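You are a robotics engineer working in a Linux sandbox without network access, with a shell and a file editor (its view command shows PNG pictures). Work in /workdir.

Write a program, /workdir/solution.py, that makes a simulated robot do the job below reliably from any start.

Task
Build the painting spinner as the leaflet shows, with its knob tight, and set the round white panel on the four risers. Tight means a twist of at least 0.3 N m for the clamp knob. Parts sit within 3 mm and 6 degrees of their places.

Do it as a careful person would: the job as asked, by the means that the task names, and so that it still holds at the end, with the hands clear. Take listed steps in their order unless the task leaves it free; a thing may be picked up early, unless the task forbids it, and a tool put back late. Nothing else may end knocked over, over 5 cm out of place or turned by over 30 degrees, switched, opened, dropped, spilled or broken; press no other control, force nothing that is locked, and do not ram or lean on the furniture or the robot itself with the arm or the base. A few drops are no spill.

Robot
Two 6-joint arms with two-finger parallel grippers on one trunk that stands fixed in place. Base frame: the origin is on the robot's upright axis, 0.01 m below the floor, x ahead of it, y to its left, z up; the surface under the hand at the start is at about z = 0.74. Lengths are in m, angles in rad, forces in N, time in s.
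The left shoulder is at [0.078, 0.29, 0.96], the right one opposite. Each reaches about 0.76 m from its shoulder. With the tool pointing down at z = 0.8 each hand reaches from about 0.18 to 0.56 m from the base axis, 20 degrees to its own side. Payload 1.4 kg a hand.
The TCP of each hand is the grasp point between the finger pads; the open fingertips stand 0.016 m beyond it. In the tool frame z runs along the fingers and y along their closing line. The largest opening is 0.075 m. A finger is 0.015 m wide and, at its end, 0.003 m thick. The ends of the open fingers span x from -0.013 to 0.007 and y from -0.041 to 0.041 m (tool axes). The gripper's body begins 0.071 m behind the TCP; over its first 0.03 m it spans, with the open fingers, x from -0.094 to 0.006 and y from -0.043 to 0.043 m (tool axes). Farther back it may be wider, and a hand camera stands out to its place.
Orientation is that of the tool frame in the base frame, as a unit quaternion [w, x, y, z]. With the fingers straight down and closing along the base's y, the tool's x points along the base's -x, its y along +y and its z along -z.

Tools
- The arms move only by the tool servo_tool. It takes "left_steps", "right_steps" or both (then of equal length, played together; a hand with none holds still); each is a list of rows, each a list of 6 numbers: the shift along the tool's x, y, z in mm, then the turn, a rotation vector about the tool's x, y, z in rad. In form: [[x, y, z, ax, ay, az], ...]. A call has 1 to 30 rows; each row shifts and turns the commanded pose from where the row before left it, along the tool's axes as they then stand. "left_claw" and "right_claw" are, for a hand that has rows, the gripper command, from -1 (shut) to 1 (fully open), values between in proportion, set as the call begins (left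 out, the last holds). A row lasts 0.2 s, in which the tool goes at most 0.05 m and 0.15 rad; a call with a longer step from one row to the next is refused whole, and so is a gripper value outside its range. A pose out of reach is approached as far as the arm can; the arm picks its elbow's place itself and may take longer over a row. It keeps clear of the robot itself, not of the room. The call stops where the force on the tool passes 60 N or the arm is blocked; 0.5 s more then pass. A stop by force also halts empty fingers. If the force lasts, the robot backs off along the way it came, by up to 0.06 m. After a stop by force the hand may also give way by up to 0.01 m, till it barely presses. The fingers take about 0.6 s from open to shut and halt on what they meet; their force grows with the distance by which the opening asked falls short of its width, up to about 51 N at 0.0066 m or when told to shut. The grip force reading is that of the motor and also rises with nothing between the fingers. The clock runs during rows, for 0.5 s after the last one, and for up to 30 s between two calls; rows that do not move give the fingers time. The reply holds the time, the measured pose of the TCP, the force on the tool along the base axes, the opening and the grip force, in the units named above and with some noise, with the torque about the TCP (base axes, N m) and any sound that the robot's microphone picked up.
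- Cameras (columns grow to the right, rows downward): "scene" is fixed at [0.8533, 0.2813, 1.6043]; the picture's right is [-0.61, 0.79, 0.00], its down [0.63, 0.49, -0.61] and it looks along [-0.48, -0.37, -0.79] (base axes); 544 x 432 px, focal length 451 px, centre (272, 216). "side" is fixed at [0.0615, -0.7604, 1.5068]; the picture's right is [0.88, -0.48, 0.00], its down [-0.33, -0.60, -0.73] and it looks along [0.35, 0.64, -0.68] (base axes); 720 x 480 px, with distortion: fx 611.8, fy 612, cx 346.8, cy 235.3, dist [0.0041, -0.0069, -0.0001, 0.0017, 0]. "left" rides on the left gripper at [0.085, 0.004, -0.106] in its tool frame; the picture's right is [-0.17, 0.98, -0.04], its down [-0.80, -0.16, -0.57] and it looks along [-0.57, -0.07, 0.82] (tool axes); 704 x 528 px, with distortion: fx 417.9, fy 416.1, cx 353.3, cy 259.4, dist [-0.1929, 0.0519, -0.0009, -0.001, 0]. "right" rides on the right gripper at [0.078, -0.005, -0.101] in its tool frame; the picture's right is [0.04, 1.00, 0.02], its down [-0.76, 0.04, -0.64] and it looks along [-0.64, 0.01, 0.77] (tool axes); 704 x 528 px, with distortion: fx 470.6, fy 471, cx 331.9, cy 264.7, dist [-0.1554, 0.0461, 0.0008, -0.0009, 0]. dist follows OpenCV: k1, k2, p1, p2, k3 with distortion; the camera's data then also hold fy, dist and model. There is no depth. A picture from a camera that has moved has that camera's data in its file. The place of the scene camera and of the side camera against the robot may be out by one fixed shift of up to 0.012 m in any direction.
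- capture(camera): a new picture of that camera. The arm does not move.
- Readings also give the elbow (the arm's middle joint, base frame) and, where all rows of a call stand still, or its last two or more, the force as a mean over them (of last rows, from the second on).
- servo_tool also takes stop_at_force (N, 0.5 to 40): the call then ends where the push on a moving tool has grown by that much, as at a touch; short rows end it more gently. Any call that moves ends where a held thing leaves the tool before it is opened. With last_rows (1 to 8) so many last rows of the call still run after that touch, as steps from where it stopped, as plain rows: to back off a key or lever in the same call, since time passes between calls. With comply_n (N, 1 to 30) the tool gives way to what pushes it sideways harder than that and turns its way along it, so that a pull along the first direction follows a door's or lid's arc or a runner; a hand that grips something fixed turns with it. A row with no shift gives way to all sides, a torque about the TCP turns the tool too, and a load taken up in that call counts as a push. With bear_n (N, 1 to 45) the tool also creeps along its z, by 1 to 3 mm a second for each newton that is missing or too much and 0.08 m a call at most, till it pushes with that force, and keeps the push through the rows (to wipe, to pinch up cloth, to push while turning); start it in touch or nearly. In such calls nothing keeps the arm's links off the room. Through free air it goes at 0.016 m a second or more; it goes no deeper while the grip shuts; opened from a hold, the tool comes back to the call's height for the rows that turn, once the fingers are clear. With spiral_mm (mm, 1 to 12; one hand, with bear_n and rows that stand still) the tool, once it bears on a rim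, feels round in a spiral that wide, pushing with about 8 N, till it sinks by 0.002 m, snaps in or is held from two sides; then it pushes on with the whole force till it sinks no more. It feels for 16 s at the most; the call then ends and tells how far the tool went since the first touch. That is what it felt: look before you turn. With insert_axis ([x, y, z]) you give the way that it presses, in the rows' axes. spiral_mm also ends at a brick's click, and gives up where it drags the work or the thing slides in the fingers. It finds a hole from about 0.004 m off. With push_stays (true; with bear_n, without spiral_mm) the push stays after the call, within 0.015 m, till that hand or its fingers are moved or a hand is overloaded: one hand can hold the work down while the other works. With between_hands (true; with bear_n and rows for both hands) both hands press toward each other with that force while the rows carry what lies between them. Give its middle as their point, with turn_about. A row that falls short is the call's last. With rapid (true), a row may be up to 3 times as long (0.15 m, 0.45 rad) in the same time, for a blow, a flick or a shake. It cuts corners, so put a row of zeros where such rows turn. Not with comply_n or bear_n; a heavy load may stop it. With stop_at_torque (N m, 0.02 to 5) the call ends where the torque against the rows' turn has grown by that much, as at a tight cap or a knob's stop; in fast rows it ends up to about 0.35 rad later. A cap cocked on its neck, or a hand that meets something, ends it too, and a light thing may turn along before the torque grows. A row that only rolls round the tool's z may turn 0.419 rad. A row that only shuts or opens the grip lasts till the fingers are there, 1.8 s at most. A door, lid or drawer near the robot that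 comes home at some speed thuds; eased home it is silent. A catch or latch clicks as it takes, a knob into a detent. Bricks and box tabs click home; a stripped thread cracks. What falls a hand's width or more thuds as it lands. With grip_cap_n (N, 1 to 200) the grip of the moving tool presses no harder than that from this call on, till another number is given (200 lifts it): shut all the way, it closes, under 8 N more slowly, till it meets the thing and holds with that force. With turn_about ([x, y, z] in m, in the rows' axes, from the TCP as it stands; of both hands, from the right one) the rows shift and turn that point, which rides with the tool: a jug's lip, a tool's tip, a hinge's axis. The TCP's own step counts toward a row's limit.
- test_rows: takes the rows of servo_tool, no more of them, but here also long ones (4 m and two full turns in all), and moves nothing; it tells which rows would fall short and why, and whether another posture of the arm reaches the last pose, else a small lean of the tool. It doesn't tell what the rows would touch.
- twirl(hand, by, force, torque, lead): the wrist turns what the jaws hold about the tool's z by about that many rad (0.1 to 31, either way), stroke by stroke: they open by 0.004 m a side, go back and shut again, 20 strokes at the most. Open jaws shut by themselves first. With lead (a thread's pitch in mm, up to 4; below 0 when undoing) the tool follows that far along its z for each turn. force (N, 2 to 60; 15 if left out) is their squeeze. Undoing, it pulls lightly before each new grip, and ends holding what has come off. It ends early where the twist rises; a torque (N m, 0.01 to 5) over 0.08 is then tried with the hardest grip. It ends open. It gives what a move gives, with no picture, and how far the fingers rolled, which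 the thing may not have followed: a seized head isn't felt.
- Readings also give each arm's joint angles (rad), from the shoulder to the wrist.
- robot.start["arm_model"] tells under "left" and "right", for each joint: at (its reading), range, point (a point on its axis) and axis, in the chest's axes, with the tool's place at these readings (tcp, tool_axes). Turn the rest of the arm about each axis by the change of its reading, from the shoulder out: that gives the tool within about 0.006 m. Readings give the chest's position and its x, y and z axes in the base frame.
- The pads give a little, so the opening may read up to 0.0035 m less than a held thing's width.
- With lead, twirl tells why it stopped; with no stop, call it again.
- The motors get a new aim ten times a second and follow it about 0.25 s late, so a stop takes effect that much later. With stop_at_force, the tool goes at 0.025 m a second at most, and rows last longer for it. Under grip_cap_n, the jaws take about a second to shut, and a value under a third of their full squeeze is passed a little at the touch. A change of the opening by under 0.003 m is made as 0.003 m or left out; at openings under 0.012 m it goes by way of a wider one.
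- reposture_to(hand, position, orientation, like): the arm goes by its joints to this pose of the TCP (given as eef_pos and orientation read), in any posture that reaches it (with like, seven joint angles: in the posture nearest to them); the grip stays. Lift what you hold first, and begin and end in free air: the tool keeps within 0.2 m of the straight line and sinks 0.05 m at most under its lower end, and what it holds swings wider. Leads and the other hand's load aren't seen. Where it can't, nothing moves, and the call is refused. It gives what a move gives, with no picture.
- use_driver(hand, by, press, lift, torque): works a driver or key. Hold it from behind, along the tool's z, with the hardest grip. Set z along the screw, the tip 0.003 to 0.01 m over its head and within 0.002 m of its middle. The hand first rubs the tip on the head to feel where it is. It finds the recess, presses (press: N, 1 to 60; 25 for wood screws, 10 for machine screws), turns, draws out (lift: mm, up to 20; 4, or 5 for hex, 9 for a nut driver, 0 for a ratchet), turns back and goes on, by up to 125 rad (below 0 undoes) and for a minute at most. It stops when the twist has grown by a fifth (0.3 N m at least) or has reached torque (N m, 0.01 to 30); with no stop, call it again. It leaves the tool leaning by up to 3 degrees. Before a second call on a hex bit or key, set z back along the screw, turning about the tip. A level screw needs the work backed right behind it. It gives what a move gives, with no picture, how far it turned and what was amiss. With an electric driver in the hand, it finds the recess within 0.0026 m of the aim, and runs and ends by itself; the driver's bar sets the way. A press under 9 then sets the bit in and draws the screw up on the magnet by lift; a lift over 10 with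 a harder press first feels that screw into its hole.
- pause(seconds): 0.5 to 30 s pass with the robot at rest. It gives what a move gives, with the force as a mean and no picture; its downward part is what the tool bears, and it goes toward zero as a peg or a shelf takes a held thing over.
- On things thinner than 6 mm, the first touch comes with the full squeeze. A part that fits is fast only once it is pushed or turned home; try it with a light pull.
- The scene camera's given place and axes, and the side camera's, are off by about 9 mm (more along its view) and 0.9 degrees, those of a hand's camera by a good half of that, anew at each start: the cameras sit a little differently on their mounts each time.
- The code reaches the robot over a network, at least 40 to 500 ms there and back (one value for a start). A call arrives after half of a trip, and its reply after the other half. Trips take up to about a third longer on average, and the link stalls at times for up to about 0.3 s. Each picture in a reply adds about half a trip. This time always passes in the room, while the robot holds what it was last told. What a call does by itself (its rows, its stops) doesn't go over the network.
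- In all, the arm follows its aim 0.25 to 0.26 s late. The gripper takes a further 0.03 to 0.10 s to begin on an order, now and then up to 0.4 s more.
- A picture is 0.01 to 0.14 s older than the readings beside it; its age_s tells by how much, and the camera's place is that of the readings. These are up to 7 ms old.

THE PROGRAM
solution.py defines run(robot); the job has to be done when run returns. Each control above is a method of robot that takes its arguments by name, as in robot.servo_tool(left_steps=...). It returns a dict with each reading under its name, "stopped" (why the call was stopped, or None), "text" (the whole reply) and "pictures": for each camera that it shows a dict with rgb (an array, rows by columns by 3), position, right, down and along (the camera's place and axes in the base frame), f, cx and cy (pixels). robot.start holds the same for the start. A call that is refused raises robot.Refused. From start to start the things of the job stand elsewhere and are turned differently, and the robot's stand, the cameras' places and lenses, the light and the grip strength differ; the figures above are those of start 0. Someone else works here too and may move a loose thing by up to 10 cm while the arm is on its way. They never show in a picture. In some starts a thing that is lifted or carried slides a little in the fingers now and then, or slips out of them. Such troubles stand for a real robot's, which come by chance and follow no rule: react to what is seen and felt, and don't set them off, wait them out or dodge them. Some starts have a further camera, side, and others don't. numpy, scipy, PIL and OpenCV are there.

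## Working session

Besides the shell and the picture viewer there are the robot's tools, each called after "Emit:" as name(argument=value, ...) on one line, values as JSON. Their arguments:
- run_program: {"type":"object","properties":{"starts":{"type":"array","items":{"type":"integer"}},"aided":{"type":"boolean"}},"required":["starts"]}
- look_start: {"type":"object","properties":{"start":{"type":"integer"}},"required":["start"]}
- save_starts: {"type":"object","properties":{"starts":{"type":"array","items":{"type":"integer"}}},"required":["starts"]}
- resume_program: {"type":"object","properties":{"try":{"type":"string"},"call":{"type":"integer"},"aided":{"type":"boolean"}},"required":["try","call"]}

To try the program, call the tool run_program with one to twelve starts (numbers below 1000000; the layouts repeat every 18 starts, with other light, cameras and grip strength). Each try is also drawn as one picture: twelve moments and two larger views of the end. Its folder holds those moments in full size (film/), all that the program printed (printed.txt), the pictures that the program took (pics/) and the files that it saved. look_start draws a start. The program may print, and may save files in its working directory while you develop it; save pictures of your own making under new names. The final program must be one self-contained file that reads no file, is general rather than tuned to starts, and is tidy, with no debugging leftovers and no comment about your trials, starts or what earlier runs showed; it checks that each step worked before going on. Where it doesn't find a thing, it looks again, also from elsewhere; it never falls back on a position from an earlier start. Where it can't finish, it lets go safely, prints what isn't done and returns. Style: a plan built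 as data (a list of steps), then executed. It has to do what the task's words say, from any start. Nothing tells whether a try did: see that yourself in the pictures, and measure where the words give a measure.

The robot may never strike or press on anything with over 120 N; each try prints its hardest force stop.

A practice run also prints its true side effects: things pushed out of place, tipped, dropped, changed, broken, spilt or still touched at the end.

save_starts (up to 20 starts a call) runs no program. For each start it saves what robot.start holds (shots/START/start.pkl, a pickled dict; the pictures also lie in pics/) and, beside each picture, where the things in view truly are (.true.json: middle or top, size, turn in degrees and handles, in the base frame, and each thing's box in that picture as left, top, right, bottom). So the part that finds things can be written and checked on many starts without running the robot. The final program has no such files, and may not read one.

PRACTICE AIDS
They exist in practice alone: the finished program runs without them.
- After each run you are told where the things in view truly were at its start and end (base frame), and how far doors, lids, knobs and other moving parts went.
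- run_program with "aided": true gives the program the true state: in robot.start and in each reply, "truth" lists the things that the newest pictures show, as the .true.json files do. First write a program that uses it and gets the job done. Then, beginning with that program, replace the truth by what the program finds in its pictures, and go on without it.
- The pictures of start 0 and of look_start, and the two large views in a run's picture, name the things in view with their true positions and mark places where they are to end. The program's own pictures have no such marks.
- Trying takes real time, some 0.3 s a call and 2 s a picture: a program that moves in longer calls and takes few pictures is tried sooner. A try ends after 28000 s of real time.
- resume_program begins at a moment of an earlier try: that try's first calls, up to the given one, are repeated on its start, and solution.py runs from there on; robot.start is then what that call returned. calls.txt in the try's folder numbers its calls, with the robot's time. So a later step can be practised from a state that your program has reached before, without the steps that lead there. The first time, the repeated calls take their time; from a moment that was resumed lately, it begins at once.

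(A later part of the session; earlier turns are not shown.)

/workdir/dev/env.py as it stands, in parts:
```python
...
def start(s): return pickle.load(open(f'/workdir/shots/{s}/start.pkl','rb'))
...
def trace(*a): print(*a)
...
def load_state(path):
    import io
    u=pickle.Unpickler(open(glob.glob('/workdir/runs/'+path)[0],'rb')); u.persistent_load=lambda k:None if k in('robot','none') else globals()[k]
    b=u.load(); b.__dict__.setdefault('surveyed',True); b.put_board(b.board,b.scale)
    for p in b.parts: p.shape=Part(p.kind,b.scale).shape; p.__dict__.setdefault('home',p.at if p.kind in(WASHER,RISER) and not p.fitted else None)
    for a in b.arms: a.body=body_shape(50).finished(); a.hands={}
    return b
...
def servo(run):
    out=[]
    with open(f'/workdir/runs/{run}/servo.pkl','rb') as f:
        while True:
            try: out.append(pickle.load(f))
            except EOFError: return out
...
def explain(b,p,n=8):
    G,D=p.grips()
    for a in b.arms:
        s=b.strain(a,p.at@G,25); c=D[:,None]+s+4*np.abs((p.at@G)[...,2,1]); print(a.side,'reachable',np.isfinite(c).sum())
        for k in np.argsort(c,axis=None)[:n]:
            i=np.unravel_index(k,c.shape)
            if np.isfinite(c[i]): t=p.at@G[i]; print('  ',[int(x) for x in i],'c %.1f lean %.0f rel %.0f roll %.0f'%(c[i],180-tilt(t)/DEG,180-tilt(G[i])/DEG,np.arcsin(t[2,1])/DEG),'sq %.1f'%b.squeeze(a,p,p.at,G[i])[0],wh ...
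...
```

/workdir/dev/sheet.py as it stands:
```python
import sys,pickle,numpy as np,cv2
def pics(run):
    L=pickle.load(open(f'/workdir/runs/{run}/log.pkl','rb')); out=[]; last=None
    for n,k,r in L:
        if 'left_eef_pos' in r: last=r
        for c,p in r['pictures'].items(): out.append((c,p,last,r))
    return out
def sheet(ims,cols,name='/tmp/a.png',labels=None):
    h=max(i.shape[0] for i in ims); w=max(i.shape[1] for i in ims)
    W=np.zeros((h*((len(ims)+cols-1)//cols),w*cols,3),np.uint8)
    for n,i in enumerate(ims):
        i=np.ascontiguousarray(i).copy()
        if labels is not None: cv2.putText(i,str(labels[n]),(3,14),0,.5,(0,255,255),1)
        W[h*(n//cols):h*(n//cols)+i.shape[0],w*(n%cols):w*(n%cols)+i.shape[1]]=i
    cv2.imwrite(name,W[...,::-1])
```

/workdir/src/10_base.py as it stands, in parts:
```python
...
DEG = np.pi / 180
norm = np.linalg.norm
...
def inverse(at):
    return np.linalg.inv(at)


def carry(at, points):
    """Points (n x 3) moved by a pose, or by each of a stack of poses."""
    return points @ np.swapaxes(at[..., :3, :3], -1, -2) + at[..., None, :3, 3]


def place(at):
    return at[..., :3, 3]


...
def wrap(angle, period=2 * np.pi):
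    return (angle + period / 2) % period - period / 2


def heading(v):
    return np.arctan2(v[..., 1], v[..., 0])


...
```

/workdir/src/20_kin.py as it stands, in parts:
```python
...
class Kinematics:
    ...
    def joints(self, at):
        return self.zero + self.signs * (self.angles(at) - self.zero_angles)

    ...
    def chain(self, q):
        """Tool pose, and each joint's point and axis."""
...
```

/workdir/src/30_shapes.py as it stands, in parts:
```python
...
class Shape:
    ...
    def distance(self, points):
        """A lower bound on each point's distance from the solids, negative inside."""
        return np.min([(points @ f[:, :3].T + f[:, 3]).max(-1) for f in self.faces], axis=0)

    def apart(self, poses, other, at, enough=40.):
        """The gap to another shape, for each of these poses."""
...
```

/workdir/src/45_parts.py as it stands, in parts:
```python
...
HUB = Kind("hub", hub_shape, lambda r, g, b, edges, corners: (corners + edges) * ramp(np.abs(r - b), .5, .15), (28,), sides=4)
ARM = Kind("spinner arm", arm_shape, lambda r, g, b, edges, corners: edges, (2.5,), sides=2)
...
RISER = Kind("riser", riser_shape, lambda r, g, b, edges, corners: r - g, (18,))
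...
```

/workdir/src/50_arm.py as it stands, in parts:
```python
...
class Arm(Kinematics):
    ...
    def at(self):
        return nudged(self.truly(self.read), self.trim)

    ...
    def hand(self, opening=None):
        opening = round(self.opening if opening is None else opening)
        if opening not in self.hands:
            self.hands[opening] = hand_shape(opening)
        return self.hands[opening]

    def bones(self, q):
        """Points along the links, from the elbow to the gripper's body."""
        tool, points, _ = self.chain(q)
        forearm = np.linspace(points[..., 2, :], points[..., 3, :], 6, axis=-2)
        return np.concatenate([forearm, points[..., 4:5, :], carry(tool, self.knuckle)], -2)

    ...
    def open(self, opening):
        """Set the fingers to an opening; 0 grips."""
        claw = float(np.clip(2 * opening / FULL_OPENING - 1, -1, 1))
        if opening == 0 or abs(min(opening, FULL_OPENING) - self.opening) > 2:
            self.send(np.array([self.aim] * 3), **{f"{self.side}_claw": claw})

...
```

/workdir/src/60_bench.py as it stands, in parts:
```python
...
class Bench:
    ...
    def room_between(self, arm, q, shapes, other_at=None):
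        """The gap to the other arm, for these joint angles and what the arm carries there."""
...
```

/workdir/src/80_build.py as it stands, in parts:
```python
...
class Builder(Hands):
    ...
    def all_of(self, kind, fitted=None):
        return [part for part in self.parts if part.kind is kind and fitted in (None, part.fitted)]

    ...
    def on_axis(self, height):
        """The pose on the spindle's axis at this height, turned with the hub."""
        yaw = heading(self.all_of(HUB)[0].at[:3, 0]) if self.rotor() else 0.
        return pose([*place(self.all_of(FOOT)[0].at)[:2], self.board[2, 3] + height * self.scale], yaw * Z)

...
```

```bash
cd /workdir; grep -n "TROUBLE" runs/033_start*/trace.txt | cut -c1-260 | awk -F: '{k=$1 substr($0,index($0,"TROUBLE"),90)} !(k in s){s[k]=1; print}'; cat dev/tr; cat dev/sv.py
```

```text
runs/033_start160/trace.txt:386:373 t607 TROUBLE screw the clamp knob tight the left arm stopped short: out of reach ['screw_on_knob', 'travel', 'swing', 'sweep', 'send']
runs/033_start160/trace.txt:389:376 t611 TROUBLE screw the clamp knob tight the left arm stopped short: out of reach ['recover', 'withdraw', 'glide', 'push', 'sweep', 'send']
runs/033_start161/trace.txt:320:309 t562 TROUBLE lay the other arm across it, notch down the spinner arm doesn't sit in its place ['fit_part', 'check_seated', 'inspect']
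runs/033_start163/trace.txt:276:133 t266 TROUBLE put the drip shield on the bearing the left arm stopped short: stopped in row 5 (left hand): the held thing left the tool; the commanded pose is now the measured one ['fit_part', 'insert', 'hover', 'travel', 'sw
runs/033_start164/trace.txt:192:148 t258 TROUBLE put the drip shield on the bearing the fingers missed the drip shield ['fit_part', 'take', 'close_on']
runs/033_start164/trace.txt:715:796 t1378 TROUBLE lay the panel on the risers the panel seems to have moved ['lay_panel', 'take_panel']
runs/033_start165/trace.txt:574:663 t1193 TROUBLE lay the panel on the risers the panel seems to have moved ['lay_panel', 'take_panel']
runs/033_start166/trace.txt:220:180 t303 TROUBLE put the hub on the spindle the hub is not where it was ['fit_part', 'take', 'reach_for', 'approach', 'refresh', 'refresh']
runs/033_start166/trace.txt:425:394 t716 TROUBLE lay the other arm across it, notch down the right arm stopped short: out of reach ['fit_part', 'insert', 'mesh', 'hop', 'push', 'sweep', 'send']
runs/033_start166/trace.txt:703:777 t1451 TROUBLE set riser 3 in its arm's middle hole the spinner is not as expected ['fit_part', 'fetch', 'with_best_turn', 'spin', 'sight_spinner', 'sight_rotor']
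runs/033_start167/trace.txt:195:149 t265 TROUBLE put the hub on the spindle the hub is not where it was ['fit_part', 'take', 'reach_for', 'approach', 'refresh', 'refresh']
runs/033_start168/trace.txt:241:201 t361 TROUBLE put the hub on the spindle the hub is not where it was ['fit_part', 'take', 'reach_for', 'approach', 'refresh', 'refresh']
runs/033_start168/trace.txt:433:409 t728 TROUBLE screw the clamp knob tight the right hand met something ['screw_on_knob', 'glide']
runs/033_start170/trace.txt:375:349 t687 TROUBLE screw the clamp knob tight the clamp knob is not where it was ['screw_on_knob', 'fetch', 'set_aside', 'take', 'reach_for', 'approach', 'refresh', 'refresh']
runs/033_start170/trace.txt:657:719 t1456 TROUBLE set riser 2 in its arm's middle hole the riser doesn't sit in its place ['fit_part', 'check_seated', 'inspect']
runs/033_start170/trace.txt:786:850 t1745 TROUBLE set riser 4 in its arm's middle hole there is no way to bring the riser to its place ['fit_part', 'fetch']
runs/033_start171/trace.txt:122:71 t142 TROUBLE put the spacer collar on the spindle the fingers missed the spacer collar ['fit_part', 'fetch', 'set_aside', 'take', 'close_on']
runs/033_start171/trace.txt:220:186 t344 TROUBLE put the drip shield on the bearing the drip shield is not where it was ['fit_part', 'fetch', 'set_aside', 'take', 'reach_for', 'approach', 'refresh', 'refresh']
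runs/033_start171/trace.txt:326:311 t566 TROUBLE lay an arm in the hub, notch up the spinner arm is not where it was ['fit_part', 'take', 'reach_for', 'approach', 'refresh', 'refresh']
runs/033_start172/trace.txt:342:302 t555 TROUBLE lay the other arm across it, notch down the left arm stopped short: out of reach ['fit_part', 'insert', 'mesh', 'hop', 'push', 'sweep', 'send']
#!/bin/bash
# tr RUN FROM TO [exclude]
awk -v a=${2:-0} -v b=${3:-99999} '$1>=a && $1<=b' /workdir/runs/$1/trace.txt | grep -v " view \|  spot${4:+\|$4}" | sed 's/  */ /g; s/\[ /[/g; s/ \]/]/g; s/-0\. /0 /g; s/\b0\.\([0-9]\)/.\1/g; s/ t[0-9]* / /' | cut -c1-${W:-170}
exec(open('/workdir/dev/env.py').read())
for c,k,r in servo(sys.argv[1]):
    if int(sys.argv[2])<=c<=int(sys.argv[3]):
        h='left' if 'left_steps' in k else 'right'
        print(c,r['time_s'],h[0],len(k[h+'_steps']),{a[-4:]:round(x,2) for a,x in k.items() if 'steps' not in a} or '','w',r['left_width'],r['right_width'],r[h+'_grasp_force'],(np.array(r[h+'_eef_pos'])*1e3).round().astype(int),r[h+'_ft_force'])
```

```bash
cd /workdir; W=200 dev/tr 033_start160 355 380 "tie\|sink\|CHECKP"; cd dev; python - <<'E'
exec(open('/workdir/dev/env.py').read())
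for run,a,b in (('033_start160',371,379),('033_start166',392,394),('033_start172',300,302)):
  print(run)
  for c,k,r in servo(run):
    if a<=c<=b:
        h='left' if 'left_steps' in k else 'right'
        print(c,h,len(k[h+'_steps']),(np.array(r[h+'_eef_pos'])*1e3).round(),r[h+'_joint angles'],r[h+'_ft_force'],{n:v for n,v in r.items() if 'reach' in n})
print(start(0)['arm_model']['left']['range'])
E
```

```text
355 gripped 29.10 30.18 [-.3 -.71 -.89 0. 0. -0.]
357 fit#52 held clamp knob sc .70 n53 [430.3 -94.5 769.4] tilt .4 [-1.86 .01 -.58 -.04 .36 0.]
362 foot .70 331 [-.01 .64 .73]
362 rotor .55 1407 [.15 .71 .62 -.05 .01 -.02] hu(508 -229 824 y3 t0)
362 fit#53 held clamp knob sc .65 n68 [506. -224.5 889.4] tilt .8 [-.42 -.01 .51 .07 -.44 -.01]
362 lined [-1.87 -.81 31.62] kn(507 -229 885 y58 t1) fo(508 -229 778 y-94 t0) hu(508 -229 824 y3 t0)
366 hover [.37 .22 11.08] kn(509 -229 865 y58 t0) hu(508 -229 824 y3 t0)
370 brace 20 20 183.33 45.00 70.00
373 ODD [('left hand out of reach, approached as far as the arm can', 'row 11 (row 11: the arm would meet the other arm; short by .015 m and .07 rad)')]
373 TROUBLE screw the clamp knob tight the left arm stopped short: out of reach ['screw_on_knob', 'travel', 'swing', 'sweep', 'send']
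376 ODD [('left hand out of reach, approached as far as the arm can', 'row 2 (row 2: the arm would meet the other arm; short by .008 m and .0 rad)')]
376 TROUBLE screw the clamp knob tight the left arm stopped short: out of reach ['recover', 'withdraw', 'glide', 'push', 'sweep', 'send']
378 ODD [('left hand out of reach, approached as far as the arm can', 'row 1 (row 1: the arm would meet the other arm; short by .003 m and .0 rad)')]
378 TROUBLE screw the clamp knob tight the left arm stopped short: out of reach ['recover', 'withdraw', 'glide', 'push', 'sweep', 'send']
380 ODD [('left hand out of reach, approached as far as the arm can', 'row 2 (row 2: the arm would meet the other arm; short by .008 m and .0 rad)')]
380 TROUBLE screw the clamp knob tight the left arm stopped short: out of reach ['recover', 'withdraw', 'glide', 'push', 'sweep', 'send']
033_start160
371 left 3 [ 164.    5. 1063.] [1.405, -0.182, 0.0, 1.744, 1.049, 2.072, 0.759] [0.0, -0.6, 1.0] {}
372 left 8 [127.  48. 991.] [1.23, -0.075, 0.0, 1.843, 1.189, 1.583, 0.539] [0.1, 1.0, -0.5] {}
373 left 16 [ 323. -174.  918.] [1.222, 0.597, 0.0, 1.531, 0.232, 2.231, 0.524] [-0.2, 1.5, -0.1] {'left hand out of reach, approached as far as the arm can': 'row 11 (row 11: the arm would meet the other arm; short by 0.015 m and 0.07 rad)'}
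374 right 7 [ 509. -232.  918.] [0.208, 0.819, 0.0, 0.911, 1.401, 1.477, -1.262] [-0.6, 0.2, -0.8] {}
375 left 3 [ 324. -174.  918.] [1.22, 0.6, 0.0, 1.525, 0.232, 2.238, 0.524] [-0.6, -0.1, -0.2] {}
376 left 8 [ 324. -174.  919.] [1.22, 0.6, 0.0, 1.524, 0.232, 2.238, 0.524] [0.4, 0.0, -0.8] {'left hand out of reach, approached as far as the arm can': 'row 2 (row 2: the arm would meet the other arm; short by 0.008 m and 0.0 rad)'}
377 left 3 [ 324. -174.  919.] [1.222, 0.6, 0.0, 1.524, 0.232, 2.238, 0.524] [-0.4, 0.8, -0.7] {}
378 left 8 [ 324. -174.  919.] [1.222, 0.6, 0.0, 1.524, 0.232, 2.238, 0.524] [-1.0, 0.1, 0.2] {'left hand out of reach, approached as far as the arm can': 'row 1 (row 1: the arm would meet the other arm; short by 0.003 m and 0.0 rad)'}
379 left 3 [ 324. -174.  919.] [1.222, 0.6, 0.0, 1.524, 0.232, 2.238, 0.524] [-0.5, 0.6, -0.8] {}
033_start166
393 right 2 [ 503. -150.  850.] [0.415, 1.124, 0.0, 0.641, 1.426, 1.641, -0.749] [-0.3, 0.0, 4.1] {}
394 right 7 [ 502. -149.  852.] [0.424, 1.19, 0.0, 0.508, 1.52, 1.656, -0.745] [0.5, -0.3, 4.4] {'right hand out of reach, approached as far as the arm can': 'row 3 (row 3: joint 4 at its end (1 is at the shoulder); short by 0.004 m and 0.052 rad)'}
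033_start172
300 left 2 [463.  11. 865.] [0.702, 1.157, 0.0, 0.497, 1.435, 1.606, -0.846] [2.1, 2.8, 7.7] {}
301 left 3 [461.  12. 870.] [0.716, 1.211, 0.0, 0.379, 1.517, 1.651, -0.831] [1.0, 2.9, 3.8] {}
302 left 5 [462.  14. 869.] [0.707, 1.229, 0.0, 0.346, 1.539, 1.639, -0.843] [-1.4, 1.1, 2.3] {'left hand out of reach, approached as far as the arm can': 'row 4 (row 4: joint 4 at its end (1 is at the shoulder); short by 0.004 m and 0.0 rad)'}
[[-2.58309, 3.01942], [-1.53589, 2.05949], [0.0, 0.0], [0.03491, 3.05433], [-1.53589, 1.53589], [0.03491, 3.10669], [-2.05949, 2.05949]]
```

```bash
cd /workdir; ls runs/033_start160/film | tail -4; ls runs/033_start160/states | tr '\n' ' '; cd dev; python - <<'E'
exec(open('/workdir/dev/env.py').read())
b=load_state('033_start160/states/373.pkl')
R,L=b.arms
for a in b.arms:
    q=a.joints(a.read); t,p,ax=a.chain(q); print(a.side,p.round(),place(t).round(),'cam',place(a.read@a.lens).round())
q=L.joints(L.read)[None]
print(b.room_between(L,q,[(L.hand(),L.at[None])]))
own,th=L.bones(q)[0],R.bones(R.joints(R.read))
print(norm(own[:,None]-th,axis=2).round())
print(R.hand().distance(carry(inverse(R.at),own)).round(), L.hand().distance(carry(inverse(L.at),th)).round(), L.hand().apart(L.at[None],R.hand(),R.at,200.))
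t,p,ax=R.chain(R.joints(R.read)); up=np.linspace(p[1],p[2],6); print('upper',L.hand().distance(carry(inverse(L.at),up)).round(), norm(own[:,None]-up,axis=2).min(0).round())
E
grep -h "ODD" ../runs/0[23]*/trace.txt | grep -c "other arm"; grep "ODD" ../runs/0[23]*/trace.txt | grep "other arm" | grep -v 033_start160 | cut -c1-220
```

```text
08_326s.png
09_432s.png
10_533s.png
11_648s.png
111.pkl 142.pkl 175.pkl 220.pkl 320.pkl 347.pkl 373.pkl 376.pkl 378.pkl 380.pkl 382.pkl 384.pkl 385.pkl 386.pkl 387.pkl 43.pkl 77.pkl right [[  60. -300.  919.]
 [  80. -296.  960.]
 [ 268. -256. 1141.]
 [ 513. -204. 1113.]
 [ 553. -195. 1040.]
 [ 514. -200. 1004.]] [ 509. -231.  869.] cam [ 502. -323.  965.]
left [[  60.  300.  919.]
 [  67.  281.  960.]
 [ 118.  142. 1178.]
 [ 200.  -83. 1100.]
 [ 227. -159. 1075.]
 [ 245. -143. 1027.]] [ 323. -174.  917.] cam [ 199. -106.  914.]
[19.33]
[[427. 438. 454. 475. 500. 529. 568. 544.]
 [378. 389. 406. 429. 455. 486. 525. 500.]
 [329. 341. 359. 383. 412. 445. 484. 457.]
 [281. 293. 313. 339. 370. 406. 445. 416.]
 [235. 247. 269. 297. 331. 369. 408. 378.]
 [190. 203. 227. 259. 296. 336. 375. 342.]
 [124. 139. 168. 205. 247. 292. 330. 293.]
 [163. 174. 198. 231. 269. 311. 341. 305.]]
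[385. 364. 342. 320. 299. 277. 240. 253.] [ 81.  99. 116. 134. 151. 169. 174. 147.] [111.76]
upper [171. 147. 122.  97.  72.  81.] [231. 187. 147. 118. 109. 124.]
10
```

```bash
cd /workdir; W=190 dev/tr 033_start170 680 730 "tie\|CHECKP\| foot \| rotor "; W=190 dev/tr 033_start170 835 851 "tie\|CHECKP\| foot \| rotor \|sink"
```

```text
680 wiggled [1.81 3.59 4.02] [.5 -.4 7.5] ri(444 -49 873 y46 t2) fo(511 -126 789 y-89 t0)
683 fit#69 held riser sc .60 n69 [447.9 -57.6 896.3] tilt .8 [-.07 .01 .15 -.08 .16 -.01]
683 lined [-3.45 .03 29.03] ri(443 -52 896 y46 t1) fo(511 -126 789 y-89 t0) hu(511 -126 834 y44 t0)
687 hover [-.11 .23 14.72] 10.22 ri(447 -54 882 y45 t0) fo(511 -126 789 y-89 t0)
688 sink 11.07 0 [.8 .2 11.51] [-.6 -.6 .7]
689 sink 7.57 0 [.93 .27 8.2] [.4 .8 1.3]
690 sink 4.07 0 [1.65 .45 5.69] [-1.8 -1.7 2.7]
691 sink .57 .00 [1.37 1.83 4.85] [.4 -1. 5.8]
692 sink -2.93 2.32 [2.26 3.29 3.82] [.8 -1.8 11.]
692 blocked [2.26 3.29 3.82] ri(450 -51 873 y44 t2) fo(511 -126 789 y-89 t0)
693 wiggled [3.67 4.37 3.79] [1.8 -1. 11.] ri(452 -50 873 y44 t2) fo(511 -126 789 y-89 t0)
696 fit#70 held riser sc .56 n68 [453. -58.7 894.2] tilt .6 [-.01 -.01 .05 .1 .02 .01]
696 lined [-2.52 -4.99 26.93] ri(448 -54 894 y44 t1) fo(511 -126 789 y-89 t0) hu(511 -126 834 y40 t0)
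700 hover [.02 .24 15.13] 10.22 ri(452 -48 882 y41 t0) fo(511 -126 789 y-89 t0)
701 sink 11.36 0 [.55 .31 11.9] [-.1 .2 -.3]
702 sink 7.86 0 [1.57 .58 8.68] [.3 .8 .9]
703 sink 4.36 0 [1.4 1.06 5.87] [.7 -.3 2.6]
704 sink .86 .88 [2. 2.33 4.73] [1.8 -.6 7.]
705 sink -2.64 4.40 [2.62 2.91 3.52] [-2.4 -1.4 6.3]
706 sink -5.66 3.84 [3.51 3.59 2.9] [1.5 -1.6 10.8]
711 fit#71 seated riser sc .10 n173 [455.8 -53.1 867.8] tilt .4 [-.24 -.1 .48 .34 -.15 -0.] ['ri(531 -34 760 y-98 t90)']
719 fit#72 seated riser sc .01 n196 [461.6 -49.2 868.1] tilt .3 [.13 .17 .84 .08 .28 0.] ['ri(531 -34 760 y-98 t90)']
719 TROUBLE set riser 2 in its arm's middle hole the riser doesn't sit in its place ['fit_part', 'check_seated', 'inspect']
838 fit#82 held riser sc .66 n87 [575.6 -213.7 898.4] tilt .6 [-.36 .03 .54 .16 -.3 -.1]
838 lined [1.79 -2.31 31.13] ri(571 -206 898 y66 t1) fo(511 -126 789 y-89 t0) hu(511 -126 834 y36 t0)
842 hover [-.24 .12 14.93] 10.22 ri(569 -206 882 y65 t0) fo(511 -126 789 y-89 t0)
850 fit#83 seated riser sc .59 n178 [573.6 -212.1 867.1] tilt .7 [.74 -.03 -.23 .46 .58 -0.] ['ri(569 -205 867 y65 t0)']
850 fetch riser plan_detour inf
850 fetch riser plan_turning inf
850 fetch riser plan_clearing inf
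850 fetch riser plan_drag inf
850 TROUBLE set riser 4 in its arm's middle hole there is no way to bring the riser to its place ['fit_part', 'fetch']
```

```bash
cd /workdir; W=190 dev/tr 033_start170 630 697 "CHECKP\| foot " | head -64
```

```text
631 rotor .41 823 [-.17 -.33 .43 -.06 .03 .04] hu(511 -127 834 y50 t0)
631 tie right .55 445 [-.39 .15 .86 .12 -.03 .13]
631 tie left .48 927 [.86 -.93 -.06 -.1 0. .06]
631 fit#65 held riser sc .60 n66 [444.5 -62.3 899.8] tilt .0 [.42 0 -.57 .21 .29 .03]
631 lined [1.38 2.71 32.49] ri(439 -58 899 y51 t0) fo(511 -126 789 y-89 t0) hu(511 -127 834 y50 t0)
635 hover [.27 .01 15.19] 10.22 ri(437 -60 882 y51 t0) fo(511 -126 789 y-89 t0)
636 sink 11.40 0 [-.1 .3 11.98] [-.3 .5 -.2]
637 sink 7.90 0 [.62 .86 8.36] [-.4 .4 1.6]
638 sink 4.40 0 [1.03 .45 6.36] [.1 .1 2.9]
639 sink .90 .88 [.55 1.43 4.83] [1.9 .4 7.3]
640 sink -2.60 4.40 [1.06 1.92 4.] [-1.7 -1.3 7.9]
640 blocked [1.06 1.92 4.] ri(439 -58 873 y51 t1) fo(511 -126 789 y-89 t0)
641 wiggled [1.26 2.02 4.] [.3 -.3 9.5] ri(439 -58 873 y51 t1) fo(511 -126 789 y-89 t0)
644 rotor .42 774 [.19 -.47 .53 -.04 .02 -.39] hu(511 -127 834 y50 t0)
644 tie right .56 422 [-.13 .18 1.07 .16 .15 .05]
644 tie left .50 877 [.74 -1.02 .16 -.05 .04 0.]
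644 fit#66 held riser sc .59 n68 [443.3 -65.2 894.4] tilt .3 [-.06 .03 .08 .09 -.02 .01]
644 lined [-.28 -.79 27.11] ri(439 -61 894 y51 t1) fo(511 -126 789 y-89 t0) hu(511 -127 834 y50 t0)
648 hover [.27 .2 14.68] 10.22 ri(440 -60 883 y51 t0) fo(511 -126 789 y-89 t0)
649 sink 11.05 0 [-.78 -.21 11.07] [-.4 .5 .3]
650 sink 7.55 0 [-.56 .17 8.76] [-.9 .2 .3]
651 sink 4.05 0 [-.33 .25 5.54] [-.3 -.5 2.2]
652 sink .55 0 [-.02 1.43 4.52] [1.2 -.2 7.9]
653 sink -2.95 4.32 [.69 2. 3.39] [-1.7 -1.5 8.1]
653 blocked [.69 2. 3.39] ri(440 -58 873 y50 t1) fo(511 -126 789 y-89 t0)
654 wiggled [.78 2. 3.6] [1.7 -.7 9.3] ri(440 -57 873 y50 t1) fo(511 -126 789 y-89 t0)
657 rotor .43 778 [.36 -.65 .4 .01 -.02 -1.33] hu(511 -127 834 y48 t0)
657 tie right .56 437 [-.14 .12 1.11 .18 .13 -.03]
657 tie left .51 886 [.88 -.89 .08 -.01 -.01 -.08]
657 fit#67 held riser sc .59 n67 [443.8 -64.4 894.7] tilt .4 [.15 .02 -.23 -.01 0 -0.]
657 lined [-1.33 -1.54 27.4] ri(439 -60 894 y50 t1) fo(511 -126 789 y-89 t0) hu(511 -127 834 y48 t0)
661 hover [-.22 .34 13.35] 10.22 ri(442 -59 881 y49 t0) fo(511 -126 789 y-89 t0)
662 sink 10.11 0 [-.81 -.17 11.05] [0. -.8 -.3]
663 sink 6.61 0 [.42 .39 7.33] [.1 -.3 .9]
664 sink 3.11 0 [.73 .58 5.42] [.9 -.7 5.3]
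665 sink -.39 2.64 [1.24 1.56 4.4] [-2.1 -1.4 5.6]
666 sink -3.89 2.88 [1.94 2.03 3.58] [2.1 -2.2 12.5]
666 blocked [1.94 2.03 3.58] ri(444 -56 873 y49 t1) fo(511 -126 789 y-89 t0)
667 wiggled [2.34 3.02 3.37] [.8 -.5 10.5] ri(445 -55 873 y49 t2) fo(511 -126 789 y-89 t0)
670 rotor .43 827 [.34 -.95 .25 -.02 -.01 -2.48] hu(511 -127 834 y46 t0)
670 tie right .54 434 [-.13 .12 1.11 .16 .12 -.01]
670 tie left .50 946 [.81 -1.06 .19 -.09 0 -.02]
670 fit#68 held riser sc .60 n67 [446.5 -62.7 894.9] tilt .5 [-.09 -.06 .16 .19 -.09 .03]
670 lined [-1.81 -3.21 27.61] ri(442 -58 895 y49 t1) fo(511 -126 789 y-89 t0) hu(511 -127 834 y46 t0)
674 hover [.39 -.29 15.66] 10.22 ri(443 -54 883 y47 t0) fo(511 -126 789 y-89 t0)
675 sink 11.73 0 [.42 -.3 13.24] [0. .1 .2]
676 sink 8.23 .00 [.64 -.33 10.33] [.1 -.1 .8]
677 sink 4.73 .00 [-.34 -.24 7.62] [1.1 .3 .6]
678 sink 1.23 .00 [.38 .64 5.39] [1.4 -1.2 4.7]
679 sink -2.27 1.84 [1.09 1.9 4.15] [1.7 -.6 7.5]
679 blocked [1.09 1.9 4.15] ri(444 -52 873 y46 t2) fo(511 -126 789 y-89 t0)
680 wiggled [1.81 3.59 4.02] [.5 -.4 7.5] ri(444 -49 873 y46 t2) fo(511 -126 789 y-89 t0)
683 rotor .40 852 [1.03 -1.1 -.33 0. -.03 -2.11] hu(511 -126 834 y44 t0)
683 tie right .57 409 [-.14 -.12 .77 .22 .13 -.18]
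683 tie left .48 997 [.74 -.26 .16 -.01 0 -.02]
683 fit#69 held riser sc .60 n69 [447.9 -57.6 896.3] tilt .8 [-.07 .01 .15 -.08 .16 -.01]
683 lined [-3.45 .03 29.03] ri(443 -52 896 y46 t1) fo(511 -126 789 y-89 t0) hu(511 -126 834 y44 t0)
687 hover [-.11 .23 14.72] 10.22 ri(447 -54 882 y45 t0) fo(511 -126 789 y-89 t0)
688 sink 11.07 0 [.8 .2 11.51] [-.6 -.6 .7]
689 sink 7.57 0 [.93 .27 8.2] [.4 .8 1.3]
690 sink 4.07 0 [1.65 .45 5.69] [-1.8 -1.7 2.7]
691 sink .57 .00 [1.37 1.83 4.85] [.4 -1. 5.8]
692 sink -2.93 2.32 [2.26 3.29 3.82] [.8 -1.8 11.]
692 blocked [2.26 3.29 3.82] ri(450 -51 873 y44 t2) fo(511 -126 789 y-89 t0)
```

```bash
cd /workdir/dev; ls ../runs/033_start170/states | tr '\n' ' '; python - <<'E'
exec(open('/workdir/dev/env.py').read())
import glob
for f in sorted(glob.glob('/workdir/runs/033_start170/states/*.pkl'),key=lambda f:int(os.path.basename(f)[:-4]))[5:14]:
    b=load_state(f[len('/workdir/runs/'):]); h=b.all_of(HUB)[0]
    print(os.path.basename(f),place(h.at).round(1),round(heading(h.at[:3,0])/DEG,1),[(round(wrap(heading(p.at[:3,0])-heading(h.at[:3,0]),np.pi/2)/DEG,1),(place(p.at)-place(h.at)).round(1)) for p in b.all_of(ARM,True)])
E
cat v.py | head -20; ls ../runs/033_start170/views | grep "06[23]"
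```

```text
135.pkl 172.pkl 236.pkl 266.pkl 314.pkl 344.pkl 349.pkl 50.pkl 582.pkl 613.pkl 719.pkl 820.pkl 850.pkl 861.pkl 868.pkl 875.pkl 882.pkl 889.pkl 89.pkl 896.pkl 903.pkl 910.pkl 266.pkl [ 513.9 -132.2  834.3] 149.9 [(np.float64(0.0), array([ 0., -0., 13.]))]
314.pkl [ 513.6 -132.2  834.3] 149.5 [(np.float64(-0.0), array([ 0.,  0., 13.])), (np.float64(-0.0), array([ 0., -0., 13.]))]
344.pkl [ 513.6 -133.6  834.3] 149.4 [(np.float64(-0.3), array([ 0.,  0., 13.])), (np.float64(0.1), array([ 0., -0., 13.]))]
349.pkl [ 513.6 -133.6  834.3] 149.4 [(np.float64(-0.3), array([ 0.,  0., 13.])), (np.float64(0.1), array([ 0., -0., 13.]))]
582.pkl [ 515.  -132.4  834.3] 138.4 [(np.float64(-0.7), array([ 0.,  0., 13.])), (np.float64(0.8), array([ 0., -0., 13.]))]
613.pkl [ 515.1 -132.4  834.3] 138.4 [(np.float64(-1.3), array([ 0.,  0., 13.])), (np.float64(0.8), array([ 0., -0., 13.]))]
719.pkl [ 515.  -132.1  834.3] 124.5 [(np.float64(-1.7), array([ 0.,  0., 13.])), (np.float64(0.6), array([ 0., -0., 13.]))]
820.pkl [ 514.6 -132.6  834.3] 128.1 [(np.float64(-1.4), array([ 0.,  0., 13.])), (np.float64(-0.7), array([ 0., -0., 13.]))]
850.pkl [ 514.6 -132.6  834.3] 127.5 [(np.float64(-1.3), array([ 0.,  0., 13.])), (np.float64(-1.1), array([ 0.,  0., 13.]))]
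"""v.py RUN call... : full views with the believed parts drawn -> /tmp/a.png"""
import sys; sys.path.insert(0,'/workdir/dev')
exec(open('/workdir/dev/env.py').read())
K={k.name:k for k in list(globals().values()) if isinstance(k,Kind)}
ims=[]
for c in sys.argv[2:]:
    plain=c.endswith('p'); c=int(c.rstrip('p'))
    v=load_view('%s/views/%04d.pkl'%(sys.argv[1],c)); s=v.d['scale']; items=[(board_shape().finished(s),v.d['board'])]
    for n,at,held in v.d['parts']:
        if held: at=v.at@inverse(v.d['lens'])@inverse(v.d['grip'])
        if at is not None: items.append((Part(K[n],s).shape,at,(255,0,0) if held else (0,255,0)))
    im=show(v,[] if plain else items)[::-1,::-1].copy(); cv2.putText(im,str(c),(5,20),0,.7,(255,255,0),2); ims.append(im)
while len(ims)%2 and len(ims)>1: ims.append(0*ims[0])
cv2.imwrite('/tmp/a.png',np.vstack([np.hstack(ims[i:i+2]) for i in range(0,len(ims),2)])[...,::-1])
0626.pkl
0630.pkl
0631.pkl
```

```bash
cd /workdir/dev; python v.py 033_start170 643 644 643p 644p
```

```text
(no output)
```

View /tmp/a.png

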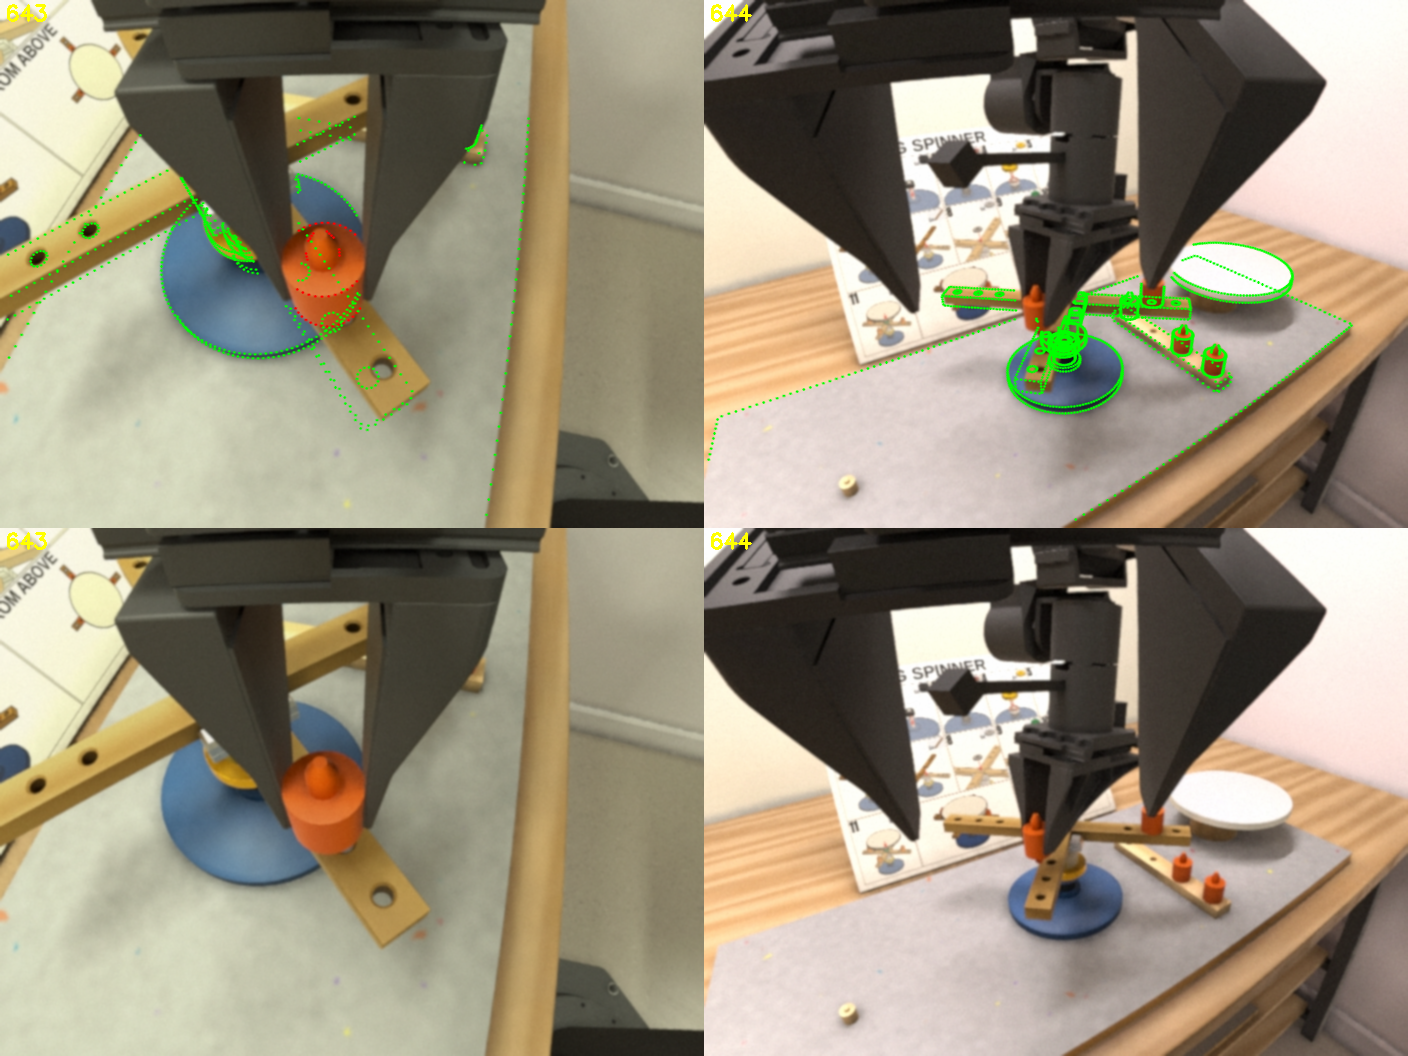

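```bash
cd /workdir/dev; python - <<'E'
import glob,re
import numpy as np
rows=[]
for f in sorted(glob.glob('/workdir/runs/03*/trace.txt')+glob.glob('/workdir/runs/02[56]*/trace.txt')):
    L=open(f).read().splitlines(); cur=None; last=None; n=0
    for l in L:
        if ' take ' in l: cur='riser' in l; n=0
        if cur and ' hover ' in l: n+=1
        if cur and ' sink ' in l: last=[float(x) for x in re.findall(r'-?\d+\.?\d*',l.split('sink')[1])]
        if cur and 'seated riser' in l and last:
            rows.append((f[14:26],n,last[4],last[7],float(l.split('sc ')[1][:4]))); last=None
print(len(rows))
A=np.array([r[1:] for r in rows]); print(np.bincount(A[:,0].astype(int)),np.percentile(A[:,1],[0,50,90,99]),np.percentile(A[:,2],[0,50,90,95,99]))
print([r for r in rows if r[2]>1.5 or r[3]>6 or r[1]>1])
exec(open('/workdir/dev/env.py').read())
b=load_state('033_start170/states/850.pkl'); p=b.all_of(RISER,False)[0]; print(p.at, place(b.on_axis(0)),heading(b.on_axis(0)[:3,0])/DEG); explain(b,p,6)
E
```

```text
148
[  0 146   1   0   0   0   1] [-1.72    0.27    1.192   1.4553] [-1.1    0.5    1.5    1.765  2.353]
[('026_start117', 2, -0.52, 0.8, 0.47), ('033_start170', 6, 2.9, 10.8, 0.1)]
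[[  0.13  -0.     0.99 536.64]
 [  0.99   0.    -0.13 -40.11]
 [  0.     1.     0.   760.89]
 [  0.     0.     0.     1.  ]] [ 514.64 -132.62  748.85] 127.47326321227119
right reachable 4
   [22, 20] c 8.6 lean 30 rel 88 roll 30 sq inf board hand[ 1. 11. 26. 18. 40.]; foot hand[-2.  3. 11. -2. 12.]; foot body-4; washer hand[  7.  -2. -10. -12.  -7.]; washer body-12; clamp knob hand[  9.   0. -10. -10. -17.]; clamp knob body-17; drip shield hand[ 1.  9. 17.  7. 12.]; drip shield body0; spinner arm hand[ -6.  -7.  -7. -10.  -5.]; spinner arm body-11; spinner arm hand[-17. -17. -15. -17.  -8.]; spinner arm body-17; hub hand[-14. -17. -11. -13.  -9.]; hub body-17
   [22, 21] c 9.0 lean 45 rel 88 roll 45 sq inf board hand[-2.  8. 23. 12. 30.]; foot hand[ -2.  -9. -10. -11.  -5.]; foot body-11; riser hand[-6. -0. 10. -7. -7.]; riser wrist-18; riser body-7; washer hand[ -7.  -0.  -8. -10. -17.]; washer body-17; clamp knob hand[ -7.  -7.  -7.  -9. -17.]; clamp knob body-17; drip shield hand[-14.  -7.   3.  -9.  -4.]; drip shield body-14; ball bearing hand[-8. -1. 10. -1.  7.]; ball bearing body-8; spinner arm hand[ -7.  -6. -10. -10. -17.]; spinner arm wrist-8; spinner arm body-17; spinner arm hand[-16. -17. -17. -16. -10.]; spinner arm body-17; hub hand[-14. -16. -16. -17. -16.]; hub body-17; spacer collar hand[ 0.  7. 18. 10. 15.]; spacer collar body-1
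   [22, 22] c 11.7 lean 60 rel 88 roll 60 sq inf board hand[-4.  6. 21.  6. 18.]; foot hand[ -6.  -6. -11. -11.  -3.]; foot body-11; riser hand[-30. -25. -30. -33. -30.]; riser wrist-45; riser body-33; riser hand[ 25.  16.  14.   7. -10.]; riser body-10; washer hand[  3.  -2.  -8. -11. -15.]; washer body-15; clamp knob hand[  4.  -1.  -8.  -9. -16.]; clamp knob body-16; drip shield hand[-17. -16. -13. -16.  -9.]; drip shield body-17; ball bearing hand[-17. -17.  -7. -15.  -9.]; ball bearing body-17; spinner arm hand[-31. -33. -22. -31. -28.]; spinner arm wrist-44; spinner arm body-33; spinner arm hand[-12. -15. -16. -16.  -9.]; spinner arm body-16; hub hand[-17. -17. -17. -17. -17.]; hub body-17; spacer collar hand[-16.  -9.   2.  -9.  -2.]; spacer collar body-16
   [21, 22] c 12.0 lean 60 rel 80 roll 60 sq inf board hand[-4.  6. 21.  5. 18.]; board body2; foot hand[-6.  0.  0. -2.  7.]; foot body-7; riser hand[-23. -22. -23. -27. -27.]; riser wrist-35; riser body-27; riser hand[20. 18. 13.  9. -2.]; riser body-2; washer hand[ 5.  1. -2. -1. -1.]; washer body-2; clamp knob hand[ 4.  1. -2. -2. -2.]; clamp knob body-2; drip shield hand[-17. -17. -14. -13.  -7.]; drip shield body-17; ball bearing hand[-11. -11.  -6.  -7.  -3.]; ball bearing body-11; spinner arm hand[-22. -21. -11. -27. -27.]; spinner arm wrist-37; spinner arm body-27; spinner arm hand[-11. -16. -17. -14.  -8.]; spinner arm body-17; hub hand[ -8.  -9. -15. -16. -11.]; hub body-16; spacer collar hand[-6. -7.  2. -2.  1.]; spacer collar body-7
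left reachable 0
```

```bash
cd /workdir; W=175 dev/tr 033_start161 255 420 "tie\|CHECKP\| foot \| rotor \|sink\|confirm" | head -60
```

```text
255 hopped (0, -4) [-.23 .14 2.94] [1.1 .4 5.1] ar(427 -201 863 y-119 t174) fo(427 -200 792 y-96 t0)
262 hopped (3, 5) [-.35 .53 2.68] [-1.8 -.7 .5] ar(427 -200 863 y-119 t173) fo(427 -200 792 y-96 t0)
269 hopped (-3, -5) [-.05 .82 3.27] [2.1 .6 3.9] ar(427 -200 863 y-119 t173) fo(427 -200 792 y-96 t0)
276 hopped (3, -5) [-.03 .75 2.83] [1.3 .1 4.7] ar(427 -201 863 y-119 t173) fo(427 -200 792 y-96 t0)
283 hopped (-3, 5) [.1 .21 3.11] [-2. -.6 -.1] ar(427 -200 863 y-119 t173) fo(427 -200 792 y-96 t0)
290 hopped (0, 6) [-.18 -.18 3.25] [-2.8 .4 .1] ar(427 -200 863 y-119 t173) fo(427 -200 792 y-96 t0)
297 hopped (0, -6) [-.24 .27 2.51] [.5 0. 3.8] ar(427 -201 863 y-119 t173) fo(427 -200 792 y-96 t0)
301 fit#38 seated spinner arm sc .54 n554 [424.2 -205.2 863.6] tilt 170.5 [.69 .41 4.96 -6.5 -6.9 .49] ['ar(428 -200 860 y-118 t171)']
309 fit#39 seated spinner arm sc .66 n1001 [424. -205.1 863.3] tilt 171.1 [.48 -.44 4.61 -5.84 -6.67 .59] ['ar(428 -200 860 y-118 t171)']
309 TROUBLE lay the other arm across it, notch down the spinner arm doesn't sit in its place ['fit_part', 'check_seated', 'inspect']
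316 take spinner arm right 1.40 lean 8.91 .00
324 gripped 23.00 23.99 [-.63 .49 .48 0. 0. 0.]
326 fit#41 held spinner arm sc .54 n123 [425.3 -206.3 886.9] tilt 171.7 [3.17 -.25 -.83 -1.38 .49 .35]
331 fit#42 held spinner arm sc .57 n416 [423.2 -204.4 895.6] tilt 178.6 [-.08 .1 .34 .92 -.4 .05]
331 lined [-.01 .66 36.97] ar(427 -200 891 y-118 t178) fo(427 -200 792 y-96 t0) hu(428 -200 841 y-29 t0)
335 hover [.38 .25 22.26] 16.99 ar(427 -201 877 y-119 t179) fo(427 -200 792 y-96 t0)
347 hopped (0, 4) [.55 -.49 4.32] [-1.7 .3 3.2] ar(427 -200 862 y-118 t176) fo(427 -200 792 y-96 t0)
354 hopped (0, -4) [.44 .13 3.6] [2.1 .6 4.] ar(427 -201 863 y-119 t173) fo(427 -200 792 y-96 t0)
361 hopped (3, 5) [.42 0. 3.35] [-1.6 .4 1.4] ar(427 -200 863 y-118 t173) fo(427 -200 792 y-96 t0)
368 hopped (-3, -5) [.82 -.18 3.38] [1.6 1.8 4.7] ar(427 -200 863 y-119 t173) fo(427 -200 792 y-96 t0)
375 hopped (3, -5) [.87 .42 3.35] [1.6 .5 4.4] ar(427 -201 863 y-119 t173) fo(427 -200 792 y-96 t0)
382 hopped (-3, 5) [.71 -.59 3.54] [-1.5 -.7 1.] ar(427 -200 863 y-118 t173) fo(427 -200 792 y-96 t0)
389 hopped (0, 6) [.41 -.2 3.64] [-1.1 -.9 1.7] ar(427 -200 863 y-118 t173) fo(427 -200 792 y-96 t0)
396 hopped (0, -6) [.81 -.16 3.46] [1.4 .3 4.6] ar(427 -201 863 y-118 t173) fo(427 -200 792 y-96 t0)
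400 fit#43 seated spinner arm sc .55 n582 [423.9 -204.9 863.6] tilt 170.5 [.65 .58 4.97 -6.25 -7.05 .52] ['ar(428 -200 860 y-117 t171)']
408 fit#44 seated spinner arm sc .67 n1000 [424. -204.9 863.5] tilt 171.1 [.44 -.28 4.85 -5.72 -6.79 .65] ['ar(428 -200 860 y-117 t171)']
408 TROUBLE lay the other arm across it, notch down the spinner arm doesn't sit in its place ['fit_part', 'check_seated', 'inspect']
415 take spinner arm right 1.85 lean 13.20 8.00
```

```bash
cd /workdir; W=175 dev/tr 033_start161 190 249 "tie\|CHECKP\| foot \|confirm" | tail -24;  W=175 dev/tr 033_start161 416 470 "tie\|CHECKP\| foot \| rotor \|sink\|confirm" | head -14; for r in runs/03*; do echo -n "${r#runs/}:$(grep -c hopped $r/trace.txt) "; done
```

```text
205 sink 24.60 0 [-.22 .3 24.41] [.5 .1 -.7]
206 sink 21.10 0 [.21 -.2 21.72] [.3 .1 .5]
207 sink 17.60 0 [.06 -.03 17.81] [.4 -.3 -1.]
208 sink 14.10 0 [-.01 -.14 14.9] [.1 -.3 .7]
209 sink 4.10 0 [.43 .19 4.] [1.2 .6 -.2]
210 sink .60 0 [.26 .16 .87] [-.4 -.2 .3]
214 rotor .50 1002 [-.35 -.28 1.32 -.05 -.11 -.08] hu(428 -200 841 y-30 t0)
214 fit#34 seated spinner arm sc .63 n571 [423.6 -205.6 858.7] tilt .1 [.16 -.2 .03 -.06 0. 0.] ['ar(428 -201 855 y150 t0)']
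214 take spinner arm right .48 lean .14 .00
224 gripped 23.00 23.99 [-.22 -.39 1. 0. 0. 0.]
226 fit#36 held spinner arm sc .57 n122 [439.4 .4 781.] tilt 178.3 [-.58 .37 -.16 -1.41 -.85 .15]
232 rotor .53 847 [.13 -.28 .89 -.02 -.02 .01] hu(428 -200 841 y-30 t0)
232 fit#37 held spinner arm sc .58 n405 [422. -204.8 895.4] tilt 178.8 [.55 -.04 .22 1.22 1.04 -.31]
232 lined [-1.51 .69 36.74] ar(426 -200 892 y-119 t179) fo(427 -200 792 y-96 t0) hu(428 -200 841 y-30 t0)
236 hover [.49 -.02 21.15] 16.99 ar(428 -200 876 y-119 t180) fo(427 -200 792 y-96 t0)
237 sink 17.62 0 [-.09 .32 16.74] [.6 -.2 -.7]
238 sink 14.12 0 [-.56 .4 13.82] [-.1 .7 .4]
239 sink 10.62 0 [.17 .67 11.01] [1.1 .3 -.1]
240 sink 7.12 0 [.02 .55 7.13] [-.3 .5 .1]
241 sink 4.49 0 [.02 -.04 6.03] [-.3 .3 6.4]
242 sink 1.99 3.92 [-1.32 1.03 4.96] [-.2 -.3 8.9]
243 sink -1.58 3.92 [-1.6 .63 2.86] [-.8 -.8 10.4]
248 hopped (0, 4) [-.23 .42 3.61] [-1.4 -1. 2.8] ar(427 -200 862 y-119 t175) fo(427 -200 792 y-96 t0)
249 sink -.55 0 [-.61 .22 2.95] [-1.9 -.1 9.1]
423 gripped 23.00 23.99 [-.6 .86 .86 0. 0 0.]
425 fit#46 held spinner arm sc .58 n116 [424.5 -205.7 888.5] tilt 171.6 [2.99 -.47 -2.63 -.46 -1.73 .42]
430 fit#47 held spinner arm sc .55 n433 [423.8 -206.8 896.6] tilt 178.0 [.92 .29 .27 .34 1.61 -.33]
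430 lined [.57 -1.14 37.96] ar(428 -202 893 y-117 t178) fo(427 -200 792 y-96 t0) hu(428 -200 841 y-28 t0)
434 hover [-.25 -.47 20.38] 16.99 ar(426 -201 875 y-117 t180) fo(427 -200 792 y-96 t0)
438 blocked [.48 .52 10.94] ar(426 -200 868 y-117 t179) fo(427 -200 792 y-96 t0)
439 wiggled [.07 1.6 9.03] [.9 .3 7.] ar(426 -200 867 y-117 t176) fo(427 -200 792 y-96 t0)
442 fit#48 held spinner arm sc .55 n435 [422.5 -204.1 895.9] tilt 175.4 [.2 .3 -2.99 -.02 -4.05 -.49]
442 lined [-.73 .73 37.3] ar(427 -200 892 y-117 t175) fo(427 -200 792 y-96 t0) hu(427 -200 841 y-28 t0)
446 hover [-.05 -.42 20.39] 16.99 ar(427 -202 876 y-118 t179) fo(427 -200 792 y-96 t0)
450 blocked [.97 .26 11.01] ar(428 -201 868 y-118 t178) fo(427 -200 792 y-96 t0)
451 wiggled [.79 -.05 9.94] [1.8 1. 7.7] ar(428 -201 867 y-118 t177) fo(427 -200 792 y-96 t0)
454 fit#49 held spinner arm sc .55 n428 [424.2 -205.4 895.6] tilt 177.7 [.25 -.04 -1.69 0 -2.5 .05]
454 lined [1. -.77 36.96] ar(428 -201 891 y-118 t177) fo(427 -200 792 y-96 t0) hu(427 -200 841 y-28 t0)
030_start110:0 030_start115:1 030_start118:0 030_start119:0 030_start121:2 030_start122:0 030_start123:0 030_start125:0 031_start111:1 031_start116:0 031_start120:0 031_start124:0 031_start128:2 031_start136:3 031_start143:7 032_start144:0 032_start145:0 032_start146:1 032_start147:0 032_start154:0 032_start155:0 032_start157:0 032_start159:0 033_start160:2 033_start161:23 033_start162:3 033_start163:0 033_start164:0 033_start165:2 033_start166:6 033_start167:0 033_start168:1 033_start170:1 033_start171:7 033_start172:7 
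```

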